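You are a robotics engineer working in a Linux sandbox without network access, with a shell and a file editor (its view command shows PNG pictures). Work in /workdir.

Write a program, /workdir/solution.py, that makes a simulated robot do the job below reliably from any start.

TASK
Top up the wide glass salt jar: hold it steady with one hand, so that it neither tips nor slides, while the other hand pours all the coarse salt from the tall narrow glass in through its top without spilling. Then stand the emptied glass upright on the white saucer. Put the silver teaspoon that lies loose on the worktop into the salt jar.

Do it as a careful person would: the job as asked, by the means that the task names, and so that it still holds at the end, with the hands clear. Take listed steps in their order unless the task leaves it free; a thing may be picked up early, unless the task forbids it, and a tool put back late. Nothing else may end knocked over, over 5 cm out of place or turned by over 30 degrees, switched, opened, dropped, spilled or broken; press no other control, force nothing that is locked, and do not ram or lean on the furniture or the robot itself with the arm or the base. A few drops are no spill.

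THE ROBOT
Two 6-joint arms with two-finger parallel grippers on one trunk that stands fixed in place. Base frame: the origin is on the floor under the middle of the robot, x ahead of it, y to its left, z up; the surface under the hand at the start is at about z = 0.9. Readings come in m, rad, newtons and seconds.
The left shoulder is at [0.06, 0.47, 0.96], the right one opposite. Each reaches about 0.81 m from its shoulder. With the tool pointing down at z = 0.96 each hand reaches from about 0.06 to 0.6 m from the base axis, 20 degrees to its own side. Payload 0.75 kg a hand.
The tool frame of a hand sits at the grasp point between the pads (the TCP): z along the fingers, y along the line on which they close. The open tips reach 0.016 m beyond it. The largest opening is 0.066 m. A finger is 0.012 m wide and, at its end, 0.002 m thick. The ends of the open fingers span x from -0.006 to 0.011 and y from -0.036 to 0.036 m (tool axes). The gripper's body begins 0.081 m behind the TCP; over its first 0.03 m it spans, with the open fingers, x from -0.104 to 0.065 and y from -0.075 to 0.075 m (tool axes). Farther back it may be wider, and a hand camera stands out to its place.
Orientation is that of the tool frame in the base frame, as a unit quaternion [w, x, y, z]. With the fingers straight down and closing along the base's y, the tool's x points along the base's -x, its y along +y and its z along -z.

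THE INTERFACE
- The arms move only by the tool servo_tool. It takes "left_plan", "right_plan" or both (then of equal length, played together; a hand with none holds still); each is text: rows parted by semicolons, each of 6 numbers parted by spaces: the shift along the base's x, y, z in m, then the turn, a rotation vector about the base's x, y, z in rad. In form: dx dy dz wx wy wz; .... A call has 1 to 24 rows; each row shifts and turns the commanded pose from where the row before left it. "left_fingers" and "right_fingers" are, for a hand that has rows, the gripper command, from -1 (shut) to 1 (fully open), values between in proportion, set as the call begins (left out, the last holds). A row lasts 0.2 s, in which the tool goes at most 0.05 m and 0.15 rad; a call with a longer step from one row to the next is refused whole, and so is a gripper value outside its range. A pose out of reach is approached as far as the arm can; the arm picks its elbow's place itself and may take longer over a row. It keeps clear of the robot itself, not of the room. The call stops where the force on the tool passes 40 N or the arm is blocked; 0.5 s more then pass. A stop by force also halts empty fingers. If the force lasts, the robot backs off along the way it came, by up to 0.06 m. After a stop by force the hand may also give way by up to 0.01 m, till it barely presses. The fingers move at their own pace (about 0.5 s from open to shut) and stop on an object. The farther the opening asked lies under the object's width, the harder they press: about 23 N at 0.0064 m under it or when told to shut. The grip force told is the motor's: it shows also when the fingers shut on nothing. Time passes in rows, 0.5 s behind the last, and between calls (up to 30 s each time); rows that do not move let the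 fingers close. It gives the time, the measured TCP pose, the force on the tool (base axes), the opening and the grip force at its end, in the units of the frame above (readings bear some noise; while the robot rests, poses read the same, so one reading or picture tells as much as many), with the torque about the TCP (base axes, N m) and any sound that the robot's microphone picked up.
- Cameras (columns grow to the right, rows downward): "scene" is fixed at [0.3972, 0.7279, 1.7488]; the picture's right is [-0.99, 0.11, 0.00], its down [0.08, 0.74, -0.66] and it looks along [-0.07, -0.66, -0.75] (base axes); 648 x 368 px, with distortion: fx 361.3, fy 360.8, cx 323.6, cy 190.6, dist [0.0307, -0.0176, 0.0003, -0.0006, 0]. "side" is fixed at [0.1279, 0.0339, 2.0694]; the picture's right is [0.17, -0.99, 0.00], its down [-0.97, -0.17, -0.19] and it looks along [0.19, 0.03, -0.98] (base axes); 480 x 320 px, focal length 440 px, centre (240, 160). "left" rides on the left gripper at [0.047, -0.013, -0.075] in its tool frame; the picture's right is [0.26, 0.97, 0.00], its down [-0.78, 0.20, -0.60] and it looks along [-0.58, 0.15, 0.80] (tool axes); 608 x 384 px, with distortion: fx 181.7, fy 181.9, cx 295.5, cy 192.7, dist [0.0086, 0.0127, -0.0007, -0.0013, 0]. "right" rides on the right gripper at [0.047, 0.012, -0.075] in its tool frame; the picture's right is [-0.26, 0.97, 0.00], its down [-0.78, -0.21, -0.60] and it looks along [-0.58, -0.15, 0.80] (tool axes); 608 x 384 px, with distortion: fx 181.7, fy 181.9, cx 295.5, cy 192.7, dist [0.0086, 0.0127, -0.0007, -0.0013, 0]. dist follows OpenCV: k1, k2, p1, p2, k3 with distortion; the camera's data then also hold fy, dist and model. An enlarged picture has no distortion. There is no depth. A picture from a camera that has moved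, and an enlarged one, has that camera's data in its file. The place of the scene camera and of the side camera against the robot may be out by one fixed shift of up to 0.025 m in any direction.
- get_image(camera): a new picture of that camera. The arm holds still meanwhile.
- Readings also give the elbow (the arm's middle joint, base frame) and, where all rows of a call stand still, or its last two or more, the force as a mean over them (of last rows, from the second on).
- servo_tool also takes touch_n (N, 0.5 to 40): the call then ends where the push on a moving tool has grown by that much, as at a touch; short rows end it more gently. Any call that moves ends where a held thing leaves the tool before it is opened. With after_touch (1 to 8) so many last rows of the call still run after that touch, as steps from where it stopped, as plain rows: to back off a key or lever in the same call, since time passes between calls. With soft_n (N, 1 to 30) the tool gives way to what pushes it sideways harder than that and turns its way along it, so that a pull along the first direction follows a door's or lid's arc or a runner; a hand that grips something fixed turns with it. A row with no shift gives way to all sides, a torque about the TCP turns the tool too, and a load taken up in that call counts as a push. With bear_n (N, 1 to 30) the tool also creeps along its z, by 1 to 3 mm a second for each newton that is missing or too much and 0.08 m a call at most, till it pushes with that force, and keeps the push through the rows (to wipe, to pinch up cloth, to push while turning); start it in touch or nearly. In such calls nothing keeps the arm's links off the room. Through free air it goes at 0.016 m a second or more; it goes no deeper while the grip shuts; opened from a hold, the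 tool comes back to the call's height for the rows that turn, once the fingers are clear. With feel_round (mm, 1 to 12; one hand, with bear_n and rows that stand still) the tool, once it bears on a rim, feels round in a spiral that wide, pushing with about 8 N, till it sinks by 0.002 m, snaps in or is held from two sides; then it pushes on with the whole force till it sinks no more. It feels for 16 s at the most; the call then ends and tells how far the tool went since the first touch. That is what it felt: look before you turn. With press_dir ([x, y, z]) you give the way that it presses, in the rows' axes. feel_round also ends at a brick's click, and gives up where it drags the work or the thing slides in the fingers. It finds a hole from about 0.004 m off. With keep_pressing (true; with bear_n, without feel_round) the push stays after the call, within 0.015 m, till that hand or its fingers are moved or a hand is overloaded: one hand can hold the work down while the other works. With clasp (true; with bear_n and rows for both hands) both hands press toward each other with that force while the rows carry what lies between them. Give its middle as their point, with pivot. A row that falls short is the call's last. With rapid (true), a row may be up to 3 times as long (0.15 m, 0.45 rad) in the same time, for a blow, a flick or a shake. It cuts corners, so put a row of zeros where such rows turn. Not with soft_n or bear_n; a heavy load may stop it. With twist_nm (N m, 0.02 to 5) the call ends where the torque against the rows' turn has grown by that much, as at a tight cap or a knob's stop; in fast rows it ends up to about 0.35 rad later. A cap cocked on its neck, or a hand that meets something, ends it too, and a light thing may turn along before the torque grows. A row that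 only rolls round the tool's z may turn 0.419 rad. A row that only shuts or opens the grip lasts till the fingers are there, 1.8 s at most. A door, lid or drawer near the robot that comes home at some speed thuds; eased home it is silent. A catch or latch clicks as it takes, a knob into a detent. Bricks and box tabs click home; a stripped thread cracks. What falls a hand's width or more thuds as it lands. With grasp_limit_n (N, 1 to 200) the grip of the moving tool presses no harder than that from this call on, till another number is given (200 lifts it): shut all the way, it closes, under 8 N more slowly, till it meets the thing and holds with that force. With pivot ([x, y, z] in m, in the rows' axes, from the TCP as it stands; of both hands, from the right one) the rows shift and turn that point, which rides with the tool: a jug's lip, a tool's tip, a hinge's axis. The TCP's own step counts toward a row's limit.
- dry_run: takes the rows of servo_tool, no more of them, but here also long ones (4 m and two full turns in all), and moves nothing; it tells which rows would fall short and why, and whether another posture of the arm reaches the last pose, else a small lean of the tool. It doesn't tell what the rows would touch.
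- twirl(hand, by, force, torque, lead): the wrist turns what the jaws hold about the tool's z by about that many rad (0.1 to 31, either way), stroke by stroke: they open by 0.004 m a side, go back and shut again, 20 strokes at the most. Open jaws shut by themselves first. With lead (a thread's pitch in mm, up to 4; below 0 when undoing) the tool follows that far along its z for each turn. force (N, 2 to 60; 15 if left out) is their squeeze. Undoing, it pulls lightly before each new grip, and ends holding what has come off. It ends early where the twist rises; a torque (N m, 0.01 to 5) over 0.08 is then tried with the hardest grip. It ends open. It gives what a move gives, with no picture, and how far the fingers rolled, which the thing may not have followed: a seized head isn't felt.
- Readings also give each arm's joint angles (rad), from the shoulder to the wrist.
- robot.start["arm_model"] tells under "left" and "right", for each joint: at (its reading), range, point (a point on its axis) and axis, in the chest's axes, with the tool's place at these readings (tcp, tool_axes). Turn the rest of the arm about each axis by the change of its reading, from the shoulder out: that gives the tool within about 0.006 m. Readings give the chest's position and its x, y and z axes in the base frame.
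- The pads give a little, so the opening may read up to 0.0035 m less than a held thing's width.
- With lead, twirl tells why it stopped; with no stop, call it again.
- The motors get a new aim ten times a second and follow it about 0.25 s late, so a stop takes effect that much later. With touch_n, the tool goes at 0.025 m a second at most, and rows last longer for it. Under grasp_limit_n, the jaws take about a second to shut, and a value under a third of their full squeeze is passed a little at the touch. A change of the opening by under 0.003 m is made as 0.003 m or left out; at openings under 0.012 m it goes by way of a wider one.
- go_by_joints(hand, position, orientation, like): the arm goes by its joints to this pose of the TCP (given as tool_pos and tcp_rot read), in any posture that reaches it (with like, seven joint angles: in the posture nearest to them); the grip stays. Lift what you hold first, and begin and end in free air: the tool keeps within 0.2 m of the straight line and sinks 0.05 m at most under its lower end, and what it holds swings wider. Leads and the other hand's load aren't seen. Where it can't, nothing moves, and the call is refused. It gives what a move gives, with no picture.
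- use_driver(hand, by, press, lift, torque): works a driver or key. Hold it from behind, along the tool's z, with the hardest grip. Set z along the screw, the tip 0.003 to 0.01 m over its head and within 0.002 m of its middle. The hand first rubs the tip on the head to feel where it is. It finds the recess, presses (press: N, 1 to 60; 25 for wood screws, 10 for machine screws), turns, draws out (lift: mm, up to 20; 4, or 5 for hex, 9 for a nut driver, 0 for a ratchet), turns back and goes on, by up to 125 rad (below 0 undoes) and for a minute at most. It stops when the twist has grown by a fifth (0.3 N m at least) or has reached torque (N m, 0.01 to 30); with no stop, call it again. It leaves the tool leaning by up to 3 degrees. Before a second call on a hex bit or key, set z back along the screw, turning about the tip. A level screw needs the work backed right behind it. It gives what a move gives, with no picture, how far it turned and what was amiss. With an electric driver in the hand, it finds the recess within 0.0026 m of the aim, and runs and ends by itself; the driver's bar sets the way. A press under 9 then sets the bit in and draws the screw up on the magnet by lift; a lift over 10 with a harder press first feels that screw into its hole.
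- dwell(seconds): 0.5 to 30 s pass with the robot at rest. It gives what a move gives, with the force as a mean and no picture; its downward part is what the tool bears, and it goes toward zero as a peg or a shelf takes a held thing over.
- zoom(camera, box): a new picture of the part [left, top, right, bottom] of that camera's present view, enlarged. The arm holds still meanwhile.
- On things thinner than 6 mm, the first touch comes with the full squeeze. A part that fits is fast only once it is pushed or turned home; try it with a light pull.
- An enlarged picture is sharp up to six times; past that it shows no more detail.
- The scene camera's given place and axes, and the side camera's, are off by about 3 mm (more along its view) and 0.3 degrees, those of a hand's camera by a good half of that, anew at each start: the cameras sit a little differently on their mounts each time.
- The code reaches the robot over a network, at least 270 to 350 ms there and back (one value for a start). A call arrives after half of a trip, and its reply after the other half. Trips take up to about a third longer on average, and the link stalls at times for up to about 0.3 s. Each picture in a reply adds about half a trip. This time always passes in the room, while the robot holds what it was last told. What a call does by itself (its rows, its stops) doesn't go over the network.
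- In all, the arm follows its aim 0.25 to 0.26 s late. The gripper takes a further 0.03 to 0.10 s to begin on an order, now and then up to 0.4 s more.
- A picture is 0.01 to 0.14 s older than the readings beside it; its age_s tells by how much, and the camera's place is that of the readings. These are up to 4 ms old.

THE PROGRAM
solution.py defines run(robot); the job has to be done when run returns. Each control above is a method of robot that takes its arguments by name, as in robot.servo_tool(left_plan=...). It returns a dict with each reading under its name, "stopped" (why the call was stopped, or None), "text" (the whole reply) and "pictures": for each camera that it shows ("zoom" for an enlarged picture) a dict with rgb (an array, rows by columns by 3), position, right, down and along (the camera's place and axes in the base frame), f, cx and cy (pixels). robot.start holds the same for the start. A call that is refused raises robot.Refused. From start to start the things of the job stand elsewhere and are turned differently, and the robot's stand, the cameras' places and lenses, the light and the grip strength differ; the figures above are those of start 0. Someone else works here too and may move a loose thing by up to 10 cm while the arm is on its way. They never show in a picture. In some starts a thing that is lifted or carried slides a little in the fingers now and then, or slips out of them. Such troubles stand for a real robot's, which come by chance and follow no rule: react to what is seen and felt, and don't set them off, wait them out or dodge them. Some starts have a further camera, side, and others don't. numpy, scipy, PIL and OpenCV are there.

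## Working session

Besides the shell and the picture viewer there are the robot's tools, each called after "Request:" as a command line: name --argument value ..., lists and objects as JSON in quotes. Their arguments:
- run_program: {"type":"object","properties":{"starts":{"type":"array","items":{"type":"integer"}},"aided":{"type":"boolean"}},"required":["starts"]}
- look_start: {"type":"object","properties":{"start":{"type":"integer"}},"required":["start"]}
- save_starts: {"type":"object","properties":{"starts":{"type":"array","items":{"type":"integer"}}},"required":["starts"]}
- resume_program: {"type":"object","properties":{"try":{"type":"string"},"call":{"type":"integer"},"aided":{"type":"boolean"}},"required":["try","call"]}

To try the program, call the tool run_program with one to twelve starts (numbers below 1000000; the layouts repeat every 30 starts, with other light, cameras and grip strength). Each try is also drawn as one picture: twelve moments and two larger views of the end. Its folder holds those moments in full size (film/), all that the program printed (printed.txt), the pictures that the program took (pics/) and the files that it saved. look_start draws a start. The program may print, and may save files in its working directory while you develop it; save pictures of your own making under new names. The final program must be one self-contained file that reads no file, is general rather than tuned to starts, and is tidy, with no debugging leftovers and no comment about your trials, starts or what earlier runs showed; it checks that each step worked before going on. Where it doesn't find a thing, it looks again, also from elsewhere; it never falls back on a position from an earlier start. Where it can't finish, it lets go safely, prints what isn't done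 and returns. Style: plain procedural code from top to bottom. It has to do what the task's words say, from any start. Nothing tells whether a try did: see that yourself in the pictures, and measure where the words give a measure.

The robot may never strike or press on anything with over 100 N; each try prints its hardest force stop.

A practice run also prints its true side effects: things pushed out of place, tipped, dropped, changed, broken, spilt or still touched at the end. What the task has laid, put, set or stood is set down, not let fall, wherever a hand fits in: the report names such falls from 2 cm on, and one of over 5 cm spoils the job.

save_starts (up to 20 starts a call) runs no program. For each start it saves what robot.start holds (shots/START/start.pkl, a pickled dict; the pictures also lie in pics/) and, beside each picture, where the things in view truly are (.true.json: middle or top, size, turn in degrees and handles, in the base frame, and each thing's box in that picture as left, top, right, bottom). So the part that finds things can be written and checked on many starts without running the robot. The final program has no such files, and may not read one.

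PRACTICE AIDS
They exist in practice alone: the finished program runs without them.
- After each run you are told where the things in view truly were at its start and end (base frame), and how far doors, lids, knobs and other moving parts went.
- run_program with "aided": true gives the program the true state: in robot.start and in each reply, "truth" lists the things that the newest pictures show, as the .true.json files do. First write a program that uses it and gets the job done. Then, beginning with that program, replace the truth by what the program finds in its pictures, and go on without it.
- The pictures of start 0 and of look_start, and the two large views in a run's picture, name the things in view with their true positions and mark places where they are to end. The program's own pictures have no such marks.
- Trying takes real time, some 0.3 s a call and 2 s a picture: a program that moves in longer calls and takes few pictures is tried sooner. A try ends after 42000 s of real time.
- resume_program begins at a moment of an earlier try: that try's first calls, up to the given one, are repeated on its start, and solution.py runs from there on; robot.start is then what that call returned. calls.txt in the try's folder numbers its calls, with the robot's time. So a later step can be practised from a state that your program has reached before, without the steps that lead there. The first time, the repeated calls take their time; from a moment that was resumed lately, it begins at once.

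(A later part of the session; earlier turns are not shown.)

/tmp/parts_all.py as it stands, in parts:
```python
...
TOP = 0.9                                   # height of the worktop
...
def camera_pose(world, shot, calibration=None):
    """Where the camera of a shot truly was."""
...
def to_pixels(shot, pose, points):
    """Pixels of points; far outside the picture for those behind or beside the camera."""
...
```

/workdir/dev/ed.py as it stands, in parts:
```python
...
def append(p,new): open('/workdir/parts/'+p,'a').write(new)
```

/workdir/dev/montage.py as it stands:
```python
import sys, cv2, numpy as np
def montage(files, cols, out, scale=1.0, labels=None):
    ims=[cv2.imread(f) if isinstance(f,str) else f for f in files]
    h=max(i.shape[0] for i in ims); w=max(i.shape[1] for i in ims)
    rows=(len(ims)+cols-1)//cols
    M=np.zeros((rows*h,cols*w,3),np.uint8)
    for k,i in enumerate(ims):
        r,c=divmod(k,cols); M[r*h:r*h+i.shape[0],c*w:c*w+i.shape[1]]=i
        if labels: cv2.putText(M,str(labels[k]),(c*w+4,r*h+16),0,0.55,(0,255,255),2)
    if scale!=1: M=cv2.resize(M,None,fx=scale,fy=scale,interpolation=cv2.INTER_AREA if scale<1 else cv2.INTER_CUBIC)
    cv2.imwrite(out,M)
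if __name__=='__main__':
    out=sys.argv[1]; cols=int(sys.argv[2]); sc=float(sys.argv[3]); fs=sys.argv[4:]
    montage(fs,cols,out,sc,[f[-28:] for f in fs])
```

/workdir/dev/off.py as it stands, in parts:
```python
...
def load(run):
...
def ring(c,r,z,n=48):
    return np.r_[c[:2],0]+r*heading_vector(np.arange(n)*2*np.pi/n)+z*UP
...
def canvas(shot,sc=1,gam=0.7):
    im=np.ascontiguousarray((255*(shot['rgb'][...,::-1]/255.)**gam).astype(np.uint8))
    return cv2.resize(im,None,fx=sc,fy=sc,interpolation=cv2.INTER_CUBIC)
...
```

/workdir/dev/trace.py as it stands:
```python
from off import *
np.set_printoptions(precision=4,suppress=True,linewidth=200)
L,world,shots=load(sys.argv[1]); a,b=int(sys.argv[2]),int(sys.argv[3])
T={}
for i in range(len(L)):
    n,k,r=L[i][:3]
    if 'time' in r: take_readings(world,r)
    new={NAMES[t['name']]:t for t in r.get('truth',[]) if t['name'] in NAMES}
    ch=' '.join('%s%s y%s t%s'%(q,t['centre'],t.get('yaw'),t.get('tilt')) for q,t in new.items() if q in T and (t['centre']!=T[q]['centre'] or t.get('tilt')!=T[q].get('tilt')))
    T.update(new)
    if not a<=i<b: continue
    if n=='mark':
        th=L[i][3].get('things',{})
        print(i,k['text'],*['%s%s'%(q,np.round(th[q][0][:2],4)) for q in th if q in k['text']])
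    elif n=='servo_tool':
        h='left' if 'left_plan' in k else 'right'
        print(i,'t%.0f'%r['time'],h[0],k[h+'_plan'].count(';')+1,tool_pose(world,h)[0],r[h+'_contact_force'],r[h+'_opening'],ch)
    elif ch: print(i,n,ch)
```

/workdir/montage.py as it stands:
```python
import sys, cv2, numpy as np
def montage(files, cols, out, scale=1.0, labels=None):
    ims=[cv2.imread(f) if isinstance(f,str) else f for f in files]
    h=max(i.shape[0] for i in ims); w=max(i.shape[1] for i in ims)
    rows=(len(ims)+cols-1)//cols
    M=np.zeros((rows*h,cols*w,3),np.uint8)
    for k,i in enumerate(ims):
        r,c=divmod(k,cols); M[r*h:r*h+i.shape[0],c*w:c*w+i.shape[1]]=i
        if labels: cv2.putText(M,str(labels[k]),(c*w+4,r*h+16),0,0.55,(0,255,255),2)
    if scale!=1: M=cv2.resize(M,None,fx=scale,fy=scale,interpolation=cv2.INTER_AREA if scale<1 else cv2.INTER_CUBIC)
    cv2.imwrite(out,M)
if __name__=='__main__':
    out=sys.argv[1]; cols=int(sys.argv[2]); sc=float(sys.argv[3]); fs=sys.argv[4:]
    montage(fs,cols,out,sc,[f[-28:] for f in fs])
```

Request:
run_program --starts '[125,127,129,130,131,134,135,136,138,140,142,143]'

```text
start 125: the program ran to its end; ended at 487 s after 203 calls; force stops 0; side effects: none; picture: runs/034_start125/film.png
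truly, at the start (base frame, m): salt jar middle [0.297, -0.048, 0.959], turned 171.0 degrees; beer glass middle [0.544, -0.068, 0.963], turned -98.0 degrees; saucer middle [0.414, -0.292, 0.907], turned 95.0 degrees; long teaspoon middle [0.508, 0.163, 0.904], turned -20.0 degrees; washer spin speed button middle [0.2, 0.478, 0.776], slid to -0.0 (shut 0.0, open 0.002); washer extra rinse button middle [0.2, 0.512, 0.776], slid to -0.0 (shut 0.0, open 0.002); washer temperature button middle [0.2, 0.546, 0.776], slid to -0.0 (shut 0.0, open 0.002); washer start button middle [0.2, 0.384, 0.776], slid to -0.0 (shut 0.0, open 0.002); washer programme dial middle [0.192, 0.641, 0.793], turned to 0.0 degrees (shut 0.0, open 270.0); slotted turner middle [0.635, -0.475, 0.951], turned -49.0 degrees; saucepan middle [0.451, -0.802, 0.967], turned 75.0 degrees
truly, at the end (base frame, m): salt jar middle [0.301, -0.049, 0.959], turned 174.0 degrees; beer glass middle [0.418, -0.293, 0.969], turned 144.0 degrees; saucer middle [0.414, -0.292, 0.907], turned 95.0 degrees; long teaspoon middle [0.311, -0.055, 0.98], turned 100.0 degrees; dishwasher delay button middle [0.238, -0.224, 0.783], slid to -0.0 (shut 0.0, open 0.002); dishwasher power button middle [0.238, 0.113, 0.783], slid to -0.0 (shut 0.0, open 0.002); dishwasher eco button middle [0.238, 0.069, 0.783], slid to -0.0 (shut 0.0, open 0.002); washer start button middle [0.2, 0.384, 0.776], slid to -0.0 (shut 0.0, open 0.002); dishwasher auto button middle [0.238, 0.037, 0.783], slid to -0.0 (shut 0.0, open 0.002); dishwasher quick button middle [0.238, -0.027, 0.783], slid to -0.0 (shut 0.0, open 0.002); dishwasher intensive button middle [0.238, 0.005, 0.783], slid to -0.0 (shut 0.0, open 0.002); washer spin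 speed button middle [0.2, 0.478, 0.776], slid to -0.0 (shut 0.0, open 0.002); washer extra rinse button middle [0.2, 0.512, 0.776], slid to -0.0 (shut 0.0, open 0.002)
truly, parts that move: washer spin speed button slides from 0 (shut) to 2 (open) mm: -0 at the start, -0 to -0 on the way, -0 at the end; washer extra rinse button slides from 0 (shut) to 2 (open) mm: -0 at the start, -0 to -0 on the way, -0 at the end; washer temperature button slides from 0 (shut) to 2 (open) mm: -0 at the start, -0 to -0 on the way, -0 at the end; washer start button slides from 0 (shut) to 2 (open) mm: -0 at the start, -0 to -0 on the way, -0 at the end; washer programme dial turns from 0 (shut) to 270 (open) degrees: 0 at the start, 0 to 0 on the way, 0 at the end; dishwasher power button slides from 0 (shut) to 2 (open) mm: -0 at the start, -0 to -0 on the way, -0 at the end; dishwasher eco button slides from 0 (shut) to 2 (open) mm: -0 at the start, -0 to -0 on the way, -0 at the end; dishwasher auto button slides from 0 (shut) to 2 (open) mm: -0 at the start, -0 to -0 on the way, -0 at the end
Done: the salt is in the jar, the glass on the saucer and the teaspoon in the jar.

start 127: the program ran to its end; ended at 484 s after 204 calls; force stops 0; side effects: none; picture: runs/034_start127/film.png
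truly, at the start (base frame, m): salt jar middle [0.448, 0.017, 0.959], turned -178.0 degrees; beer glass middle [0.635, -0.185, 0.963], turned 15.0 degrees; saucer middle [0.436, -0.414, 0.907], turned -151.0 degrees; long teaspoon middle [0.435, 0.293, 0.904], turned 84.0 degrees; washer extra rinse button middle [0.25, 0.462, 0.776], slid to -0.0 (shut 0.0, open 0.002); washer temperature button middle [0.25, 0.496, 0.776], slid to -0.0 (shut 0.0, open 0.002); washer spin speed button middle [0.25, 0.428, 0.776], slid to -0.0 (shut 0.0, open 0.002); washer programme dial middle [0.242, 0.59, 0.793], turned to 0.0 degrees (shut 0.0, open 270.0); washer start button middle [0.25, 0.333, 0.776], slid to -0.0 (shut 0.0, open 0.002)
truly, at the end (base frame, m): salt jar middle [0.449, 0.016, 0.959], turned -177.0 degrees; beer glass middle [0.438, -0.415, 0.969], turned -37.0 degrees; saucer middle [0.436, -0.414, 0.907], turned -151.0 degrees; long teaspoon middle [0.456, 0.016, 0.978], turned 132.0 degrees; dishwasher quick button middle [0.288, -0.077, 0.783], slid to -0.0 (shut 0.0, open 0.002); dishwasher power button middle [0.288, 0.063, 0.783], slid to -0.0 (shut 0.0, open 0.002); dishwasher intensive button middle [0.288, -0.045, 0.783], slid to -0.0 (shut 0.0, open 0.002); dishwasher eco button middle [0.288, 0.019, 0.783], slid to -0.0 (shut 0.0, open 0.002); dishwasher auto button middle [0.288, -0.013, 0.783], slid to -0.0 (shut 0.0, open 0.002)
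truly, parts that move: washer extra rinse button slides from 0 (shut) to 2 (open) mm: -0 at the start, -0 to -0 on the way, -0 at the end; washer temperature button slides from 0 (shut) to 2 (open) mm: -0 at the start, -0 to -0 on the way, -0 at the end; washer spin speed button slides from 0 (shut) to 2 (open) mm: -0 at the start, -0 to -0 on the way, -0 at the end; washer programme dial turns from 0 (shut) to 270 (open) degrees: 0 at the start, 0 to 0 on the way, 0 at the end; washer start button slides from 0 (shut) to 2 (open) mm: -0 at the start, -0 to -0 on the way, -0 at the end; dishwasher power button slides from 0 (shut) to 2 (open) mm: -0 at the start, -0 to -0 on the way, -0 at the end; dishwasher eco button slides from 0 (shut) to 2 (open) mm: -0 at the start, -0 to -0 on the way, -0 at the end; dishwasher auto button slides from 0 (shut) to 2 (open) mm: -0 at the start, -0 to -0 on the way, -0 at the end
Done: the salt is in the jar, the glass on the saucer and the teaspoon in the jar.

start 129: the program ran to its end; ended at 471 s after 197 calls; force stops 0; side effects: none; picture: runs/034_start129/film.png
truly, at the start (base frame, m): salt jar middle [0.344, 0.096, 0.959], turned 112.0 degrees; beer glass middle [0.521, -0.083, 0.963], turned 149.0 degrees; saucer middle [0.345, -0.104, 0.907], turned -116.0 degrees; long teaspoon middle [0.481, 0.252, 0.904], turned -40.0 degrees; washer programme dial middle [0.192, 0.641, 0.793], turned to 0.0 degrees (shut 0.0, open 270.0); slotted turner middle [0.635, -0.475, 0.951], turned -49.0 degrees; saucepan middle [0.451, -0.802, 0.967], turned 75.0 degrees
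truly, at the end (base frame, m): salt jar middle [0.346, 0.095, 0.959], turned 114.0 degrees; beer glass middle [0.344, -0.102, 0.969], turned 150.0 degrees; saucer middle [0.345, -0.104, 0.907], turned -116.0 degrees; long teaspoon middle [0.351, 0.094, 0.984], turned 161.0 degrees; dishwasher delay button middle [0.238, -0.224, 0.783], slid to -0.0 (shut 0.0, open 0.002); dishwasher power button middle [0.238, 0.113, 0.783], slid to -0.0 (shut 0.0, open 0.002); dishwasher eco button middle [0.238, 0.069, 0.783], slid to -0.0 (shut 0.0, open 0.002); dishwasher auto button middle [0.238, 0.037, 0.783], slid to -0.0 (shut 0.0, open 0.002); dishwasher quick button middle [0.238, -0.027, 0.783], slid to -0.0 (shut 0.0, open 0.002); dishwasher intensive button middle [0.238, 0.005, 0.783], slid to -0.0 (shut 0.0, open 0.002)
truly, parts that move: washer programme dial turns from 0 (shut) to 270 (open) degrees: 0 at the start, 0 to 0 on the way, 0 at the end; tongs arm turns from 0 (shut) to 18 (open) degrees: 0.2 at the start, 0.2 to 0.2 on the way, 0.2 at the end; washer start button slides from 0 (shut) to 2 (open) mm: -0 at the start, -0 to -0 on the way, -0 at the end; washer spin speed button slides from 0 (shut) to 2 (open) mm: -0 at the start, -0 to -0 on the way, -0 at the end; washer extra rinse button slides from 0 (shut) to 2 (open) mm: -0 at the start, -0 to -0 on the way, -0 at the end; washer temperature button slides from 0 (shut) to 2 (open) mm: -0 at the start, -0 to -0 on the way, -0 at the end; tongs lock ring slides from 0 (shut) to 6 (open) mm: 0 at the start, 0 to 0 on the way, 0 at the end; dishwasher delay button slides from 0 (shut) to 2 (open) mm: -0 at the start, -0 to -0 on the way, -0 at the end
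Done: the salt is in the jar, the glass on the saucer and the teaspoon in the jar.

start 130: the program ran to its end; ended at 582 s after 269 calls; force stops 0; side effects: none; picture: runs/034_start130/film.png
truly, at the start (base frame, m): salt jar middle [0.399, 0.035, 0.959], turned 154.0 degrees; beer glass middle [0.566, -0.137, 0.963], turned 65.0 degrees; saucer middle [0.353, -0.211, 0.907], turned 32.0 degrees; long teaspoon middle [0.395, 0.203, 0.904], turned -93.0 degrees; washer extra rinse button middle [0.25, 0.462, 0.776], slid to -0.0 (shut 0.0, open 0.002); washer temperature button middle [0.25, 0.496, 0.776], slid to -0.0 (shut 0.0, open 0.002); washer spin speed button middle [0.25, 0.428, 0.776], slid to -0.0 (shut 0.0, open 0.002); washer programme dial middle [0.242, 0.59, 0.793], turned to 0.0 degrees (shut 0.0, open 270.0); washer start button middle [0.25, 0.333, 0.776], slid to -0.0 (shut 0.0, open 0.002)
truly, at the end (base frame, m): salt jar middle [0.401, 0.031, 0.959], turned 160.0 degrees; beer glass middle [0.36, -0.216, 0.969], turned 38.0 degrees; saucer middle [0.353, -0.211, 0.907], turned 32.0 degrees; long teaspoon middle [0.405, 0.029, 0.976], turned 96.0 degrees; dishwasher delay button middle [0.288, -0.274, 0.783], slid to -0.0 (shut 0.0, open 0.002); dishwasher quick button middle [0.288, -0.077, 0.783], slid to -0.0 (shut 0.0, open 0.002); dishwasher power button middle [0.288, 0.063, 0.783], slid to -0.0 (shut 0.0, open 0.002); dishwasher intensive button middle [0.288, -0.045, 0.783], slid to -0.0 (shut 0.0, open 0.002); dishwasher eco button middle [0.288, 0.019, 0.783], slid to -0.0 (shut 0.0, open 0.002); dishwasher auto button middle [0.288, -0.013, 0.783], slid to -0.0 (shut 0.0, open 0.002)
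truly, parts that move: washer extra rinse button slides from 0 (shut) to 2 (open) mm: -0 at the start, -0 to -0 on the way, -0 at the end; washer temperature button slides from 0 (shut) to 2 (open) mm: -0 at the start, -0 to -0 on the way, -0 at the end; washer spin speed button slides from 0 (shut) to 2 (open) mm: -0 at the start, -0 to -0 on the way, -0 at the end; washer programme dial turns from 0 (shut) to 270 (open) degrees: 0 at the start, 0 to 0 on the way, 0 at the end; washer start button slides from 0 (shut) to 2 (open) mm: -0 at the start, -0 to -0 on the way, -0 at the end; dishwasher power button slides from 0 (shut) to 2 (open) mm: -0 at the start, -0 to -0 on the way, -0 at the end; dishwasher eco button slides from 0 (shut) to 2 (open) mm: -0 at the start, -0 to -0 on the way, -0 at the end; dishwasher auto button slides from 0 (shut) to 2 (open) mm: -0 at the start, -0 to -0 on the way, -0 at the end
  [155] carry_glass -> False
  [156] pour_salt -> False
Done: the salt is in the jar, the glass on the saucer and the teaspoon in the jar.

start 131: the program ran to its end; ended at 804 s after 339 calls; force stops 0; side effects: none; picture: runs/034_start131/film.png
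truly, at the start (base frame, m): salt jar middle [0.376, 0.145, 0.959], turned -36.0 degrees; beer glass middle [0.535, -0.156, 0.963], turned -61.0 degrees; saucer middle [0.296, -0.073, 0.907], turned 118.0 degrees; long teaspoon middle [0.423, 0.389, 0.904], turned -91.0 degrees; oven function knob middle [0.262, -0.573, 0.8], turned to 0.0 degrees (shut 0.0, open 180.0); oven temperature knob middle [0.262, -0.643, 0.8], turned to 0.0 degrees (shut 0.0, open 275.0); saucepan middle [0.451, -0.752, 0.967], turned 75.0 degrees; dishwasher start button middle [0.238, -0.309, 0.783], slid to -0.0 (shut 0.0, open 0.002); slotted turner middle [0.635, -0.425, 0.951], turned -49.0 degrees; washer programme dial middle [0.192, 0.691, 0.793], turned to 0.0 degrees (shut 0.0, open 270.0); front left ring knob middle [0.262, -0.723, 0.8], turned to 0.0 degrees (shut 0.0, open 240.0)
truly, at the end (base frame, m): salt jar middle [0.377, 0.145, 0.959], turned -35.0 degrees; beer glass middle [0.296, -0.076, 0.969], turned -30.0 degrees; saucer middle [0.296, -0.073, 0.907], turned 118.0 degrees; long teaspoon middle [0.382, 0.146, 0.982], turned -152.0 degrees; dishwasher half load button middle [0.238, -0.211, 0.783], slid to -0.0 (shut 0.0, open 0.002); dishwasher power button middle [0.238, 0.163, 0.783], slid to -0.0 (shut 0.0, open 0.002); dishwasher delay button middle [0.238, -0.174, 0.783], slid to -0.0 (shut 0.0, open 0.002); dishwasher eco button middle [0.238, 0.119, 0.783], slid to -0.0 (shut 0.0, open 0.002); dishwasher start button middle [0.238, -0.309, 0.783], slid to -0.0 (shut 0.0, open 0.002); dishwasher auto button middle [0.238, 0.087, 0.783], slid to -0.0 (shut 0.0, open 0.002); dishwasher intensive button middle [0.238, 0.055, 0.783], slid to -0.0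 (shut 0.0, open 0.002); dishwasher quick button middle [0.238, 0.023, 0.783], slid to -0.0 (shut 0.0, open 0.002)
truly, parts that move: oven function knob turns from 0 (shut) to 180 (open) degrees: 0 at the start, 0 to 0 on the way, 0 at the end; oven temperature knob turns from 0 (shut) to 275 (open) degrees: 0 at the start, 0 to 0 on the way, 0 at the end; dishwasher start button slides from 0 (shut) to 2 (open) mm: -0 at the start, -0 to -0 on the way, -0 at the end; washer programme dial turns from 0 (shut) to 270 (open) degrees: 0 at the start, 0 to 0 on the way, 0 at the end; front left ring knob turns from 0 (shut) to 240 (open) degrees: 0 at the start, 0 to 0 on the way, 0 at the end; dishwasher power button slides from 0 (shut) to 2 (open) mm: -0 at the start, -0 to -0 on the way, -0 at the end; dishwasher eco button slides from 0 (shut) to 2 (open) mm: -0 at the start, -0 to -0 on the way, -0 at the end; dishwasher auto button slides from 0 (shut) to 2 (open) mm: -0 at the start, -0 to -0 on the way, -0 at the end
  [164] carry_glass -> False
  [165] pour_salt -> False
  [396] grip_thing left spoon -> False
  [397] take_spoon -> False
  [398] put_spoon -> False
  [435] STOP stopped in row 8 (left hand): the held thing left the tool; the commanded pose is now the measured one time: 602.1 left_tool_pos: [0.4232, 0.4269, 0.9663] left_tcp_rot: [0.023, 0.746, -0.666, 0.02] left_
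  [436] follow left -> False
  [437] take_spoon -> False
  [438] put_spoon -> False
Done: the salt is in the jar, the glass on the saucer and the teaspoon in the jar.

start 134: the program ran to its end; ended at 492 s after 220 calls; force stops 0; side effects: none; picture: runs/034_start134/film.png
truly, at the start (base frame, m): salt jar middle [0.517, -0.008, 0.959], turned 179.0 degrees; beer glass middle [0.563, -0.164, 0.963], turned 40.0 degrees; saucer middle [0.389, -0.205, 0.907], turned 139.0 degrees; long teaspoon middle [0.581, 0.244, 0.904], turned -14.0 degrees; washer start button middle [0.25, 0.434, 0.776], slid to -0.0 (shut 0.0, open 0.002); washer spin speed button middle [0.25, 0.528, 0.776], slid to -0.0 (shut 0.0, open 0.002); washer extra rinse button middle [0.25, 0.562, 0.776], slid to -0.0 (shut 0.0, open 0.002); washer temperature button middle [0.25, 0.596, 0.776], slid to -0.0 (shut 0.0, open 0.002); saucepan middle [0.501, -0.752, 0.967], turned 75.0 degrees; washer programme dial middle [0.242, 0.691, 0.793], turned to 0.0 degrees (shut 0.0, open 270.0)
truly, at the end (base frame, m): salt jar middle [0.513, -0.005, 0.959], turned 175.0 degrees; beer glass middle [0.39, -0.201, 0.969], turned 61.0 degrees; saucer middle [0.389, -0.205, 0.907], turned 139.0 degrees; long teaspoon middle [0.519, -0.015, 0.975], turned 161.0 degrees; dishwasher power button middle [0.288, 0.163, 0.783], slid to -0.0 (shut 0.0, open 0.002); dishwasher half load button middle [0.288, -0.211, 0.783], slid to -0.0 (shut 0.0, open 0.002); dishwasher delay button middle [0.288, -0.174, 0.783], slid to -0.0 (shut 0.0, open 0.002); dishwasher eco button middle [0.288, 0.119, 0.783], slid to -0.0 (shut 0.0, open 0.002); dishwasher auto button middle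 [0.288, 0.087, 0.783], slid to -0.0 (shut 0.0, open 0.002); dishwasher intensive button middle [0.288, 0.055, 0.783], slid to -0.0 (shut 0.0, open 0.002); dishwasher quick button middle [0.288, 0.023, 0.783], slid to -0.0 (shut 0.0, open 0.002)
truly, parts that move: washer start button slides from 0 (shut) to 2 (open) mm: -0 at the start, -0 to -0 on the way, -0 at the end; washer spin speed button slides from 0 (shut) to 2 (open) mm: -0 at the start, -0 to -0 on the way, -0 at the end; washer extra rinse button slides from 0 (shut) to 2 (open) mm: -0 at the start, -0 to -0 on the way, -0 at the end; washer temperature button slides from 0 (shut) to 2 (open) mm: -0 at the start, -0 to -0 on the way, -0 at the end; washer programme dial turns from 0 (shut) to 270 (open) degrees: 0 at the start, 0 to 0 on the way, 0 at the end; dishwasher auto button slides from 0 (shut) to 2 (open) mm: -0 at the start, -0 to -0 on the way, -0 at the end; dishwasher intensive button slides from 0 (shut) to 2 (open) mm: -0 at the start, -0 to -0 on the way, -0 at the end; dishwasher eco button slides from 0 (shut) to 2 (open) mm: -0 at the start, -0 to -0 on the way, -0 at the end
  [273] come_to left spoon -> False
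  [274] take_spoon -> False
  [275] put_spoon -> False
Done: the salt is in the jar, the glass on the saucer and the teaspoon in the jar.

start 135: the program ran to its end; ended at 493 s after 203 calls; force stops 0; side effects: none; picture: runs/034_start135/film.png
truly, at the start (base frame, m): salt jar middle [0.487, 0.003, 0.959], turned 95.0 degrees; beer glass middle [0.462, -0.193, 0.963], turned 106.0 degrees; saucer middle [0.392, -0.311, 0.907], turned -179.0 degrees; long teaspoon middle [0.307, 0.337, 0.904], turned -46.0 degrees; washer programme dial middle [0.192, 0.641, 0.793], turned to 0.0 degrees (shut 0.0, open 270.0); slotted turner middle [0.635, -0.475, 0.951], turned -49.0 degrees; saucepan middle [0.451, -0.802, 0.967], turned 75.0 degrees
truly, at the end (base frame, m): salt jar middle [0.488, 0.002, 0.959], turned 97.0 degrees; beer glass middle [0.395, -0.31, 0.969], turned 72.0 degrees; saucer middle [0.392, -0.311, 0.907], turned -179.0 degrees; long teaspoon middle [0.494, 0.004, 0.975], turned 120.0 degrees; dishwasher delay button middle [0.238, -0.224, 0.783], slid to -0.0 (shut 0.0, open 0.002); dishwasher power button middle [0.238, 0.113, 0.783], slid to -0.0 (shut 0.0, open 0.002); dishwasher eco button middle [0.238, 0.069, 0.783], slid to -0.0 (shut 0.0, open 0.002); dishwasher auto button middle [0.238, 0.037, 0.783], slid to -0.0 (shut 0.0, open 0.002); dishwasher quick button middle [0.238, -0.027, 0.783], slid to -0.0 (shut 0.0, open 0.002); dishwasher intensive button middle [0.238, 0.005, 0.783], slid to -0.0 (shut 0.0, open 0.002)
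truly, parts that move: washer programme dial turns from 0 (shut) to 270 (open) degrees: 0 at the start, 0 to 0 on the way, 0 at the end; dishwasher power button slides from 0 (shut) to 2 (open) mm: -0 at the start, -0 to -0 on the way, -0 at the end; dishwasher eco button slides from 0 (shut) to 2 (open) mm: -0 at the start, -0 to -0 on the way, -0 at the end; dishwasher auto button slides from 0 (shut) to 2 (open) mm: -0 at the start, -0 to -0 on the way, -0 at the end; dishwasher intensive button slides from 0 (shut) to 2 (open) mm: -0 at the start, -0 to -0 on the way, -0 at the end; dishwasher quick button slides from 0 (shut) to 2 (open) mm: -0 at the start, -0 to -0 on the way, -0 at the end; tongs arm turns from 0 (shut) to 18 (open) degrees: 0.2 at the start, 0.2 to 0.2 on the way, 0.2 at the end; washer start button slides from 0 (shut) to 2 (open) mm: -0 at the start, -0 to -0 on the way, -0 at the end
Done: the salt is in the jar, the glass on the saucer and the teaspoon in the jar.

start 136: the program ran to its end; ended at 485 s after 207 calls; force stops 0; side effects: teaspoon does not stay where it was left; picture: runs/034_start136/film.png
truly, at the start (base frame, m): salt jar middle [0.433, 0.051, 0.959], turned -80.0 degrees; beer glass middle [0.582, -0.211, 0.963], turned 89.0 degrees; saucer middle [0.45, -0.208, 0.907], turned -8.0 degrees; long teaspoon middle [0.366, 0.196, 0.904], turned -32.0 degrees; dishwasher start button middle [0.238, -0.359, 0.783], slid to -0.0 (shut 0.0, open 0.002); washer programme dial middle [0.192, 0.641, 0.793], turned to 0.0 degrees (shut 0.0, open 270.0); slotted turner middle [0.635, -0.475, 0.951], turned -49.0 degrees; saucepan middle [0.451, -0.802, 0.967], turned 75.0 degrees
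truly, at the end (base frame, m): salt jar middle [0.433, 0.051, 0.959], turned -80.0 degrees; beer glass middle [0.453, -0.209, 0.969], turned 96.0 degrees; saucer middle [0.45, -0.208, 0.907], turned -8.0 degrees; long teaspoon middle [0.437, 0.049, 0.974], turned 95.0 degrees; dishwasher delay button middle [0.238, -0.224, 0.783], slid to -0.0 (shut 0.0, open 0.002); dishwasher power button middle [0.238, 0.113, 0.783], slid to -0.0 (shut 0.0, open 0.002); dishwasher eco button middle [0.238, 0.069, 0.783], slid to -0.0 (shut 0.0, open 0.002); dishwasher start button middle [0.238, -0.359, 0.783], slid to -0.0 (shut 0.0, open 0.002); dishwasher auto button middle [0.238, 0.037, 0.783], slid to -0.0 (shut 0.0, open 0.002); dishwasher quick button middle [0.238, -0.027, 0.783], slid to -0.0 (shut 0.0, open 0.002); dishwasher intensive button middle [0.238, 0.005, 0.783], slid to -0.0 (shut 0.0, open 0.002)
truly, parts that move: dishwasher start button slides from 0 (shut) to 2 (open) mm: -0 at the start, -0 to -0 on the way, -0 at the end; washer programme dial turns from 0 (shut) to 270 (open) degrees: 0 at the start, 0 to 0 on the way, 0 at the end; dishwasher eco button slides from 0 (shut) to 2 (open) mm: -0 at the start, -0 to -0 on the way, -0 at the end; dishwasher auto button slides from 0 (shut) to 2 (open) mm: -0 at the start, -0 to -0 on the way, -0 at the end; tongs arm turns from 0 (shut) to 18 (open) degrees: 0.2 at the start, 0.2 to 0.2 on the way, 0.2 at the end; washer start button slides from 0 (shut) to 2 (open) mm: -0 at the start, -0 to -0 on the way, -0 at the end; washer spin speed button slides from 0 (shut) to 2 (open) mm: -0 at the start, -0 to -0 on the way, -0 at the end; washer extra rinse button slides from 0 (shut) to 2 (open) mm: -0 at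 the start, -0 to -0 on the way, -0 at the end
Done: the salt is in the jar, the glass on the saucer and the teaspoon in the jar.

start 138: the program ran to its end; ended at 455 s after 193 calls; force stops 0; side effects: none; picture: runs/034_start138/film.png
truly, at the start (base frame, m): salt jar middle [0.481, -0.024, 0.959], turned 30.0 degrees; beer glass middle [0.488, -0.211, 0.963], turned 52.0 degrees; saucer middle [0.335, -0.305, 0.907], turned 89.0 degrees; long teaspoon middle [0.462, 0.225, 0.904], turned 73.0 degrees; washer programme dial middle [0.192, 0.641, 0.793], turned to 0.0 degrees (shut 0.0, open 270.0); slotted turner middle [0.635, -0.475, 0.951], turned -49.0 degrees; saucepan middle [0.451, -0.802, 0.967], turned 75.0 degrees
truly, at the end (base frame, m): salt jar middle [0.481, -0.021, 0.959], turned 28.0 degrees; beer glass middle [0.337, -0.302, 0.969], turned 58.0 degrees; saucer middle [0.335, -0.305, 0.907], turned 89.0 degrees; long teaspoon middle [0.486, -0.023, 0.974], turned 140.0 degrees; dishwasher delay button middle [0.238, -0.224, 0.783], slid to -0.0 (shut 0.0, open 0.002); dishwasher power button middle [0.238, 0.113, 0.783], slid to -0.0 (shut 0.0, open 0.002); dishwasher eco button middle [0.238, 0.069, 0.783], slid to -0.0 (shut 0.0, open 0.002); dishwasher auto button middle [0.238, 0.037, 0.783], slid to -0.0 (shut 0.0, open 0.002); dishwasher quick button middle [0.238, -0.027, 0.783], slid to -0.0 (shut 0.0, open 0.002); dishwasher intensive button middle [0.238, 0.005, 0.783], slid to -0.0 (shut 0.0, open 0.002)
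truly, parts that move: washer programme dial turns from 0 (shut) to 270 (open) degrees: 0 at the start, 0 to 0 on the way, 0 at the end; tongs arm turns from 0 (shut) to 18 (open) degrees: 0.2 at the start, 0.2 to 0.2 on the way, 0.2 at the end; washer start button slides from 0 (shut) to 2 (open) mm: -0 at the start, -0 to -0 on the way, -0 at the end; washer spin speed button slides from 0 (shut) to 2 (open) mm: -0 at the start, -0 to -0 on the way, -0 at the end; washer extra rinse button slides from 0 (shut) to 2 (open) mm: -0 at the start, -0 to -0 on the way, -0 at the end; washer temperature button slides from 0 (shut) to 2 (open) mm: -0 at the start, -0 to -0 on the way, -0 at the end; dishwasher power button slides from 0 (shut) to 2 (open) mm: -0 at the start, -0 to -0 on the way, -0 at the end; dishwasher eco button slides from 0 (shut) to 2 (open) mm: -0 at the start, -0 to -0 on the way, -0 at the end
Done: the salt is in the jar, the glass on the saucer and the teaspoon in the jar.

start 140: the program ran to its end; ended at 742 s after 324 calls; force stops 0; side effects: none; picture: runs/034_start140/film.png
truly, at the start (base frame, m): salt jar middle [0.389, 0.175, 0.959], turned -33.0 degrees; beer glass middle [0.472, -0.084, 0.963], turned -27.0 degrees; saucer middle [0.317, -0.139, 0.907], turned -158.0 degrees; long teaspoon middle [0.532, 0.287, 0.904], turned -92.0 degrees; saucepan middle [0.451, -0.752, 0.967], turned 75.0 degrees; slotted turner middle [0.635, -0.425, 0.951], turned -49.0 degrees; washer programme dial middle [0.192, 0.691, 0.793], turned to 0.0 degrees (shut 0.0, open 270.0)
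truly, at the end (base frame, m): salt jar middle [0.391, 0.173, 0.959], turned -31.0 degrees; beer glass middle [0.32, -0.14, 0.969], turned -44.0 degrees; saucer middle [0.317, -0.139, 0.907], turned -158.0 degrees; long teaspoon middle [0.389, 0.176, 0.978], turned -161.0 degrees; dishwasher half load button middle [0.238, -0.211, 0.783], slid to -0.0 (shut 0.0, open 0.002); dishwasher delay button middle [0.238, -0.174, 0.783], slid to -0.0 (shut 0.0, open 0.002); dishwasher power button middle [0.238, 0.163, 0.783], slid to -0.0 (shut 0.0, open 0.002); dishwasher eco button middle [0.238, 0.119, 0.783], slid to -0.0 (shut 0.0, open 0.002); dishwasher auto button middle [0.238, 0.087, 0.783], slid to -0.0 (shut 0.0, open 0.002); dishwasher intensive button middle [0.238, 0.055, 0.783], slid to -0.0 (shut 0.0, open 0.002); dishwasher quick button middle [0.238, 0.023, 0.783], slid to -0.0 (shut 0.0, open 0.002)
truly, parts that move: washer programme dial turns from 0 (shut) to 270 (open) degrees: 0 at the start, 0 to 0 on the way, 0 at the end; tongs arm turns from 0 (shut) to 18 (open) degrees: 0.2 at the start, 0.2 to 0.2 on the way, 0.2 at the end; washer start button slides from 0 (shut) to 2 (open) mm: -0 at the start, -0 to -0 on the way, -0 at the end; washer spin speed button slides from 0 (shut) to 2 (open) mm: -0 at the start, -0 to -0 on the way, -0 at the end; washer extra rinse button slides from 0 (shut) to 2 (open) mm: -0 at the start, -0 to -0 on the way, -0 at the end; washer temperature button slides from 0 (shut) to 2 (open) mm: -0 at the start, -0 to -0 on the way, -0 at the end; tongs lock ring slides from 0 (shut) to 6 (open) mm: 0 at the start, 0 to 0 on the way, 0 at the end; dishwasher quick button slides from 0 (shut) to 2 (open) mm: -0 at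 the start, -0 to -0 on the way, -0 at the end
  [161] carry_glass -> False
  [162] pour_salt -> False
  [402] STOP stopped in row 5 (left hand): the held thing left the tool; the commanded pose is now the measured one time: 545.7 left_tool_pos: [0.548, 0.2727, 1.025] left_tcp_rot: [0.251, 0.757, 0.599, -0.076] left_c
  [403] follow left -> False
  [404] travel left -> False
  [405] put_spoon -> False
Done: the salt is in the jar, the glass on the saucer and the teaspoon in the jar.

start 142: the program ran to its end; ended at 628 s after 263 calls; force stops 0; side effects: none; picture: runs/034_start142/film.png
truly, at the start (base frame, m): salt jar middle [0.496, 0.042, 0.959], turned 94.0 degrees; beer glass middle [0.536, -0.183, 0.963], turned -58.0 degrees; saucer middle [0.37, -0.267, 0.907], turned -90.0 degrees; long teaspoon middle [0.462, 0.244, 0.904], turned 56.0 degrees; washer spin speed button middle [0.25, 0.478, 0.776], slid to -0.0 (shut 0.0, open 0.002); washer extra rinse button middle [0.25, 0.512, 0.776], slid to -0.0 (shut 0.0, open 0.002); washer temperature button middle [0.25, 0.546, 0.776], slid to -0.0 (shut 0.0, open 0.002); washer start button middle [0.25, 0.384, 0.776], slid to -0.0 (shut 0.0, open 0.002); washer programme dial middle [0.242, 0.641, 0.793], turned to 0.0 degrees (shut 0.0, open 270.0)
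truly, at the end (base frame, m): salt jar middle [0.496, 0.041, 0.959], turned 95.0 degrees; beer glass middle [0.371, -0.267, 0.969], turned -76.0 degrees; saucer middle [0.37, -0.267, 0.907], turned -90.0 degrees; long teaspoon middle [0.498, 0.051, 0.979], turned 174.0 degrees; dishwasher delay button middle [0.288, -0.224, 0.783], slid to -0.0 (shut 0.0, open 0.002); dishwasher half load button middle [0.288, -0.261, 0.783], slid to -0.0 (shut 0.0, open 0.002); dishwasher power button middle [0.288, 0.113, 0.783], slid to -0.0 (shut 0.0, open 0.002); dishwasher eco button middle [0.288, 0.069, 0.783], slid to -0.0 (shut 0.0, open 0.002); dishwasher auto button middle [0.288, 0.037, 0.783], slid to -0.0 (shut 0.0, open 0.002); dishwasher quick button middle [0.288, -0.027, 0.783], slid to -0.0 (shut 0.0, open 0.002); dishwasher intensive button middle [0.288, 0.005, 0.783], slid to -0.0 (shut 0.0, open 0.002)
truly, parts that move: washer spin speed button slides from 0 (shut) to 2 (open) mm: -0 at the start, -0 to -0 on the way, -0 at the end; washer extra rinse button slides from 0 (shut) to 2 (open) mm: -0 at the start, -0 to -0 on the way, -0 at the end; washer temperature button slides from 0 (shut) to 2 (open) mm: -0 at the start, -0 to -0 on the way, -0 at the end; washer start button slides from 0 (shut) to 2 (open) mm: -0 at the start, -0 to -0 on the way, -0 at the end; washer programme dial turns from 0 (shut) to 270 (open) degrees: 0 at the start, 0 to 0 on the way, 0 at the end; dishwasher eco button slides from 0 (shut) to 2 (open) mm: -0 at the start, -0 to -0 on the way, -0 at the end; dishwasher auto button slides from 0 (shut) to 2 (open) mm: -0 at the start, -0 to -0 on the way, -0 at the end; dishwasher power button slides from 0 (shut) to 2 (open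) mm: -0 at the start, -0 to -0 on the way, -0 at the end
  [295] STOP stopped in row 8 (left hand): the held thing left the tool; the commanded pose is now the measured one time: 431.4 left_tool_pos: [0.439, 0.2157, 0.9687] left_tcp_rot: [-0.056, 0.865, 0.492, 0.084] left_
  [296] follow left -> False
  [297] take_spoon -> False
  [298] put_spoon -> False
Done: the salt is in the jar, the glass on the saucer and the teaspoon in the jar.

start 143: the program ran to its end; ended at 474 s after 196 calls; force stops 0; side effects: none; picture: runs/034_start143/film.png
truly, at the start (base frame, m): salt jar middle [0.42, -0.076, 0.959], turned 104.0 degrees; beer glass middle [0.578, -0.144, 0.963], turned 134.0 degrees; saucer middle [0.361, -0.272, 0.907], turned -19.0 degrees; long teaspoon middle [0.462, 0.237, 0.904], turned 9.0 degrees; washer programme dial middle [0.192, 0.641, 0.793], turned to 0.0 degrees (shut 0.0, open 270.0); slotted turner middle [0.635, -0.475, 0.951], turned -49.0 degrees; dishwasher half load button middle [0.238, -0.261, 0.783], slid to -0.0 (shut 0.0, open 0.002); saucepan middle [0.451, -0.802, 0.967], turned 75.0 degrees
truly, at the end (base frame, m): salt jar middle [0.419, -0.073, 0.959], turned 101.0 degrees; beer glass middle [0.364, -0.269, 0.969], turned 156.0 degrees; saucer middle [0.361, -0.272, 0.907], turned -19.0 degrees; long teaspoon middle [0.421, -0.077, 0.971], turned 116.0 degrees; dishwasher delay button middle [0.238, -0.224, 0.783], slid to -0.0 (shut 0.0, open 0.002); dishwasher half load button middle [0.238, -0.261, 0.783], slid to -0.0 (shut 0.0, open 0.002); dishwasher power button middle [0.238, 0.113, 0.783], slid to -0.0 (shut 0.0, open 0.002); dishwasher eco button middle [0.238, 0.069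, 0.783], slid to -0.0 (shut 0.0, open 0.002); dishwasher auto button middle [0.238, 0.037, 0.783], slid to -0.0 (shut 0.0, open 0.002); dishwasher quick button middle [0.238, -0.027, 0.783], slid to -0.0 (shut 0.0, open 0.002); dishwasher intensive button middle [0.238, 0.005, 0.783], slid to -0.0 (shut 0.0, open 0.002)
truly, parts that move: washer programme dial turns from 0 (shut) to 270 (open) degrees: 0 at the start, 0 to 0 on the way, 0 at the end; dishwasher half load button slides from 0 (shut) to 2 (open) mm: -0 at the start, -0 to -0 on the way, -0 at the end; dishwasher power button slides from 0 (shut) to 2 (open) mm: -0 at the start, -0 to -0 on the way, -0 at the end; dishwasher eco button slides from 0 (shut) to 2 (open) mm: -0 at the start, -0 to -0 on the way, -0 at the end; dishwasher auto button slides from 0 (shut) to 2 (open) mm: -0 at the start, -0 to -0 on the way, -0 at the end; dishwasher intensive button slides from 0 (shut) to 2 (open) mm: -0 at the start, -0 to -0 on the way, -0 at the end; dishwasher quick button slides from 0 (shut) to 2 (open) mm: -0 at the start, -0 to -0 on the way, -0 at the end; dishwasher delay button slides from 0 (shut) to 2 (open) mm: -0 at the start, -0 to -0 on the way, -0 at the end
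Done: the salt is in the jar, the glass on the saucer and the teaspoon in the jar.
```

```bash
cd /workdir/dev; ls ../runs/034_start136 ../runs/034_start136/film; python3 trace.py 034_start136 255 330 | cut -c1-170
```

```text
../runs/034_start136:
calls.txt
film
film.png
log.pkl
pics
printed.txt
solution.py

../runs/034_start136/film:
00_0s.png
01_23s.png
02_54s.png
03_73s.png
04_102s.png
05_128s.png
06_166s.png
07_221s.png
08_278s.png
09_332s.png
10_419s.png
11_485s.png
258 still_there saucer -> True saucer[ 0.4459 -0.2059]
259 t401 r 1 [ 0.447  -0.2055  0.9567] [-0.5, -3.1, -0.3] 0.0661 
260 set_fingers right -> 0.0661
261 t404 r 9 [ 0.3825 -0.1677  0.987 ] [1.7, 1.8, -7.4] 0.0661 
263 best_of -> [ 4 -4  0] 0.52
264 close_look glass -> True glass[ 0.4537 -0.2101]
265 t409 r 14 [ 0.2117 -0.1816  1.0204] [3.1, 13.8, 2.5] 0.0661 
266 t412 r 13 [ 0.0694 -0.2093  1.0667] [0.9, 10.8, 7.5] 0.0661 
267 travel right -> True
268 stand_glass -> True glass[ 0.4537 -0.2101]
269 plan_spoon -> True spoon[0.3605 0.1961]
270 t419 l 1 [0.4173 0.1994 1.1278] [9.9, -6.1, 7.7] 0.0302 
271 set_fingers left -> 0.0302
272 t423 l 15 [0.3308 0.215  0.9651] [10.3, -10.3, 1.2] 0.0302 
273 travel left -> True
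277 best_of -> [-1  1  3] 0.75
278 close_look spoon -> True spoon[0.3596 0.197 ]
279 come_to left spoon -> True spoon[0.3596 0.197 ]
280 t427 l 5 [0.3315 0.2155 0.9389] [0.4, -1.2, 6.6] 0.0302 
282 best_of -> [0 0 0] 0.75
283 close_look spoon -> True spoon[0.3595 0.1969]
284 t429 l 6 [0.3316 0.2148 0.9255] [0.6, -1.0, 5.7] 0.0302 
285 t430 l 1 [0.3312 0.2151 0.9233] [0.8, 0.2, 6.3] 0.0302 
286 t432 l 1 [0.3317 0.2145 0.9214] [1.2, -1.0, 7.0] 0.0302 
287 t432 l 1 [0.331  0.2142 0.9193] [1.5, -0.8, 7.0] 0.0302 
288 t434 l 1 [0.33   0.2152 0.9174] [1.0, -0.6, 7.7] 0.0302 
289 t435 l 1 [0.3305 0.215  0.9168] [0.3, 0.0, 12.1] 0.03 
290 t436 l 1 [0.3308 0.2147 0.9167] [0.0, 1.0, 18.2] 0.03 
291 t437 l 1 [0.3308 0.2147 0.9167] [-1.5, 2.6, 9.4] 0.03 
292 sink_to_touch left -> True
293 t438 l 1 [0.3308 0.2147 0.9167] [-3.1, 2.7, 5.3] 0.0101 
294 set_fingers left -> 0.0101
295 grip_thing left spoon -> True
296 t440 l 8 [0.3334 0.2141 0.9683] [1.4, -1.2, -8.2] 0.0101 
297 take_spoon -> True
298 t445 l 14 [0.4111 0.1556 1.0992] [-12.7, 8.2, -8.6] 0.0101 
299 t449 l 14 [0.4291 0.0446 1.1366] [-17.8, 14.3, -11.7] 0.0101 
300 travel left -> True
305 still_there jar -> True jar[0.4286 0.0516]
306 t454 l 11 [0.4262 0.0464 1.0368] [14.3, -12.3, 3.9] 0.0101 
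307 t456 l 4 [0.4282 0.0446 1.0458] [-10.2, 7.1, -6.8] 0.0101 
308 t457 l 4 [0.4283 0.0445 1.0474] [-14.6, 12.3, -5.9] 0.0101 
309 t459 l 4 [0.429  0.044  1.0427] [1.6, -0.6, 5.6] 0.0101 
310 t462 l 10 [0.4289 0.0446 1.0111] [2.6, -1.5, 7.2] 0.0101 
311 t464 l 1 [0.4287 0.0444 1.0113] [0.9, -1.5, 0.2] 0.0241 
312 set_fingers left -> 0.0241
313 t467 l 13 [0.4295 0.0434 1.1379] [-17.7, 14.9, -13.0] 0.0241 
314 t472 l 18 [0.4109 0.1148 1.1075] [14.1, -10.8, 4.3] 0.0241 
315 t477 l 18 [0.4175 0.2008 1.1152] [16.7, -9.4, 7.8] 0.0241 
316 travel left -> True
320 best_of -> [ 339  -47 1362] 0.17
321 search spoon -> [ 0.3386 -0.0469  0.9   ] [0. 0. 1.] 0.17 spoon[0.4291 0.0502]
322 t484 l 15 [0.07   0.2074 1.0708] [1.4, -9.2, 6.5] 0.0241 
323 travel left -> True
326 best_of -> [ 339  -47 1357] 0.18
327 search spoon -> [ 0.3386 -0.0469  0.9   ] [0. 0. 1.] 0.18 spoon[0.4291 0.0502]
328 put_spoon -> True spoon[0.4291 0.0502]
329 end
```

View /workdir/runs/034_start136/film.png

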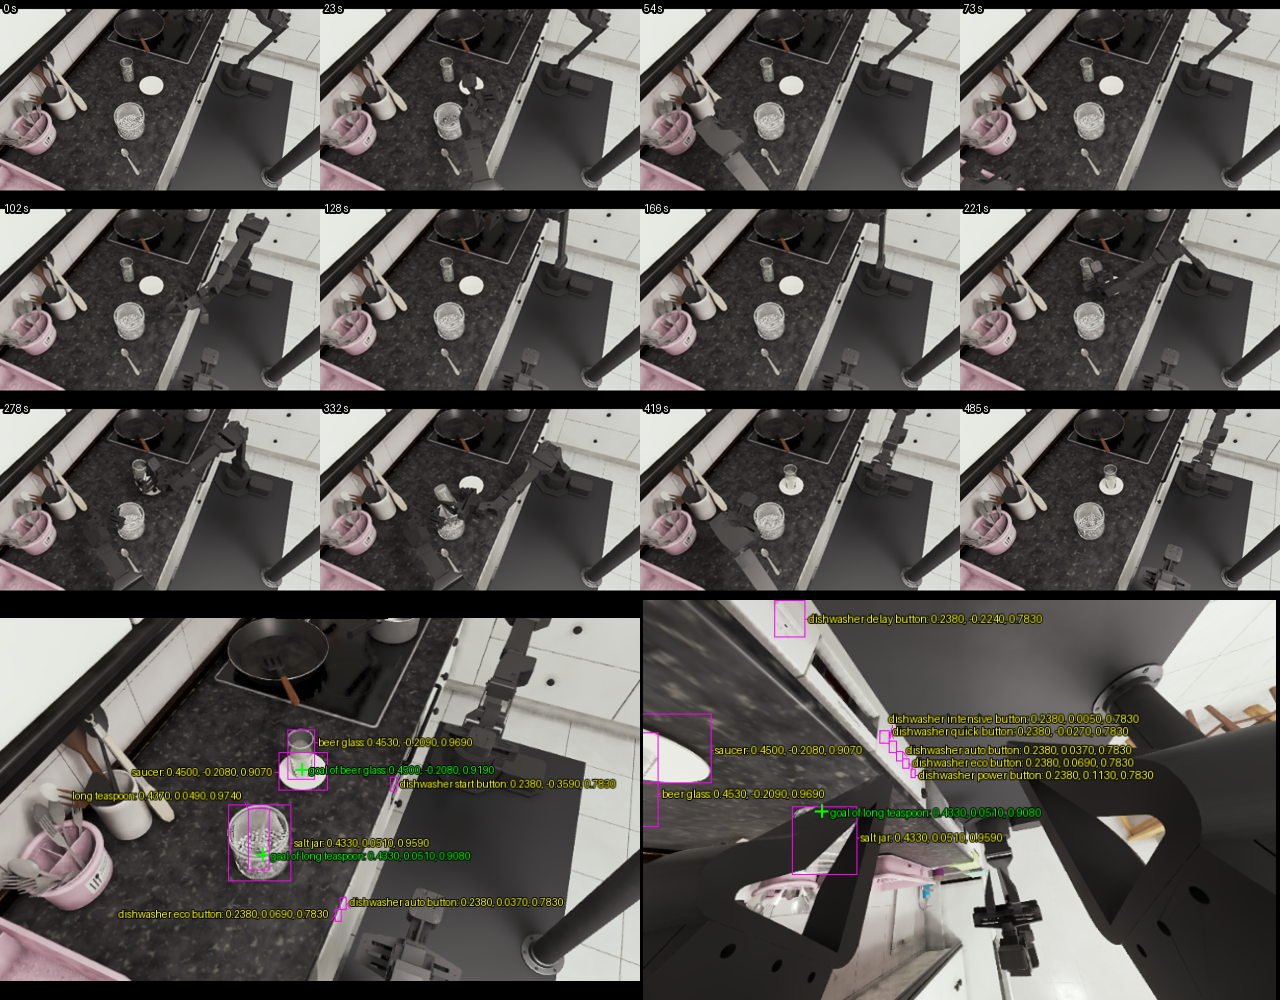

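```bash
cd /workdir/dev; cat ../runs/034_start136/printed.txt | tail -5; tail -12 ../runs/034_start136/calls.txt | cut -c1-200; cat > q3.py <<'EOF'
from off import *
run=sys.argv[1]; L,world,shots=load(run)
jar=L[-1][3]['things']['jar'][0]
ims=[];lab=[]
for i in [k for k in shots if not isinstance(k,str)][-int(sys.argv[2]):]:
    s=shots[i]; px=to_pixels(s,camera_pose(world,s),np.vstack([ring(jar,0.075,TOP),ring(jar,0.075,TOP+0.13)]))
    if px.min()<-1000: continue
    lo=np.maximum(px.min(0),0).astype(int); hi=px.max(0).astype(int)
    c=canvas(s,1,1.0)[lo[1]:hi[1],lo[0]:hi[0]]
    if min(c.shape[:2])<10: continue
    ims.append(cv2.resize(c,None,fx=450/max(c.shape[:2]),fy=450/max(c.shape[:2]),interpolation=cv2.INTER_CUBIC)); lab.append('%d %s'%(i,s['camera']))
montage(ims,4,'/workdir/v/m1.png',1,lab)
EOF
python3 q3.py 034_start136 9
```

```text
Done: the salt is in the jar, the glass on the saucer and the teaspoon in the jar.
196 458.9 s servo_tool
197 461.7 s servo_tool
198 463.8 s servo_tool
199 467.3 s servo_tool
200 472.2 s servo_tool
201 476.7 s servo_tool
202 477.0 s get_image
203 477.5 s zoom
204 478.0 s zoom
205 483.7 s servo_tool
206 484.0 s zoom
207 484.5 s zoom
```

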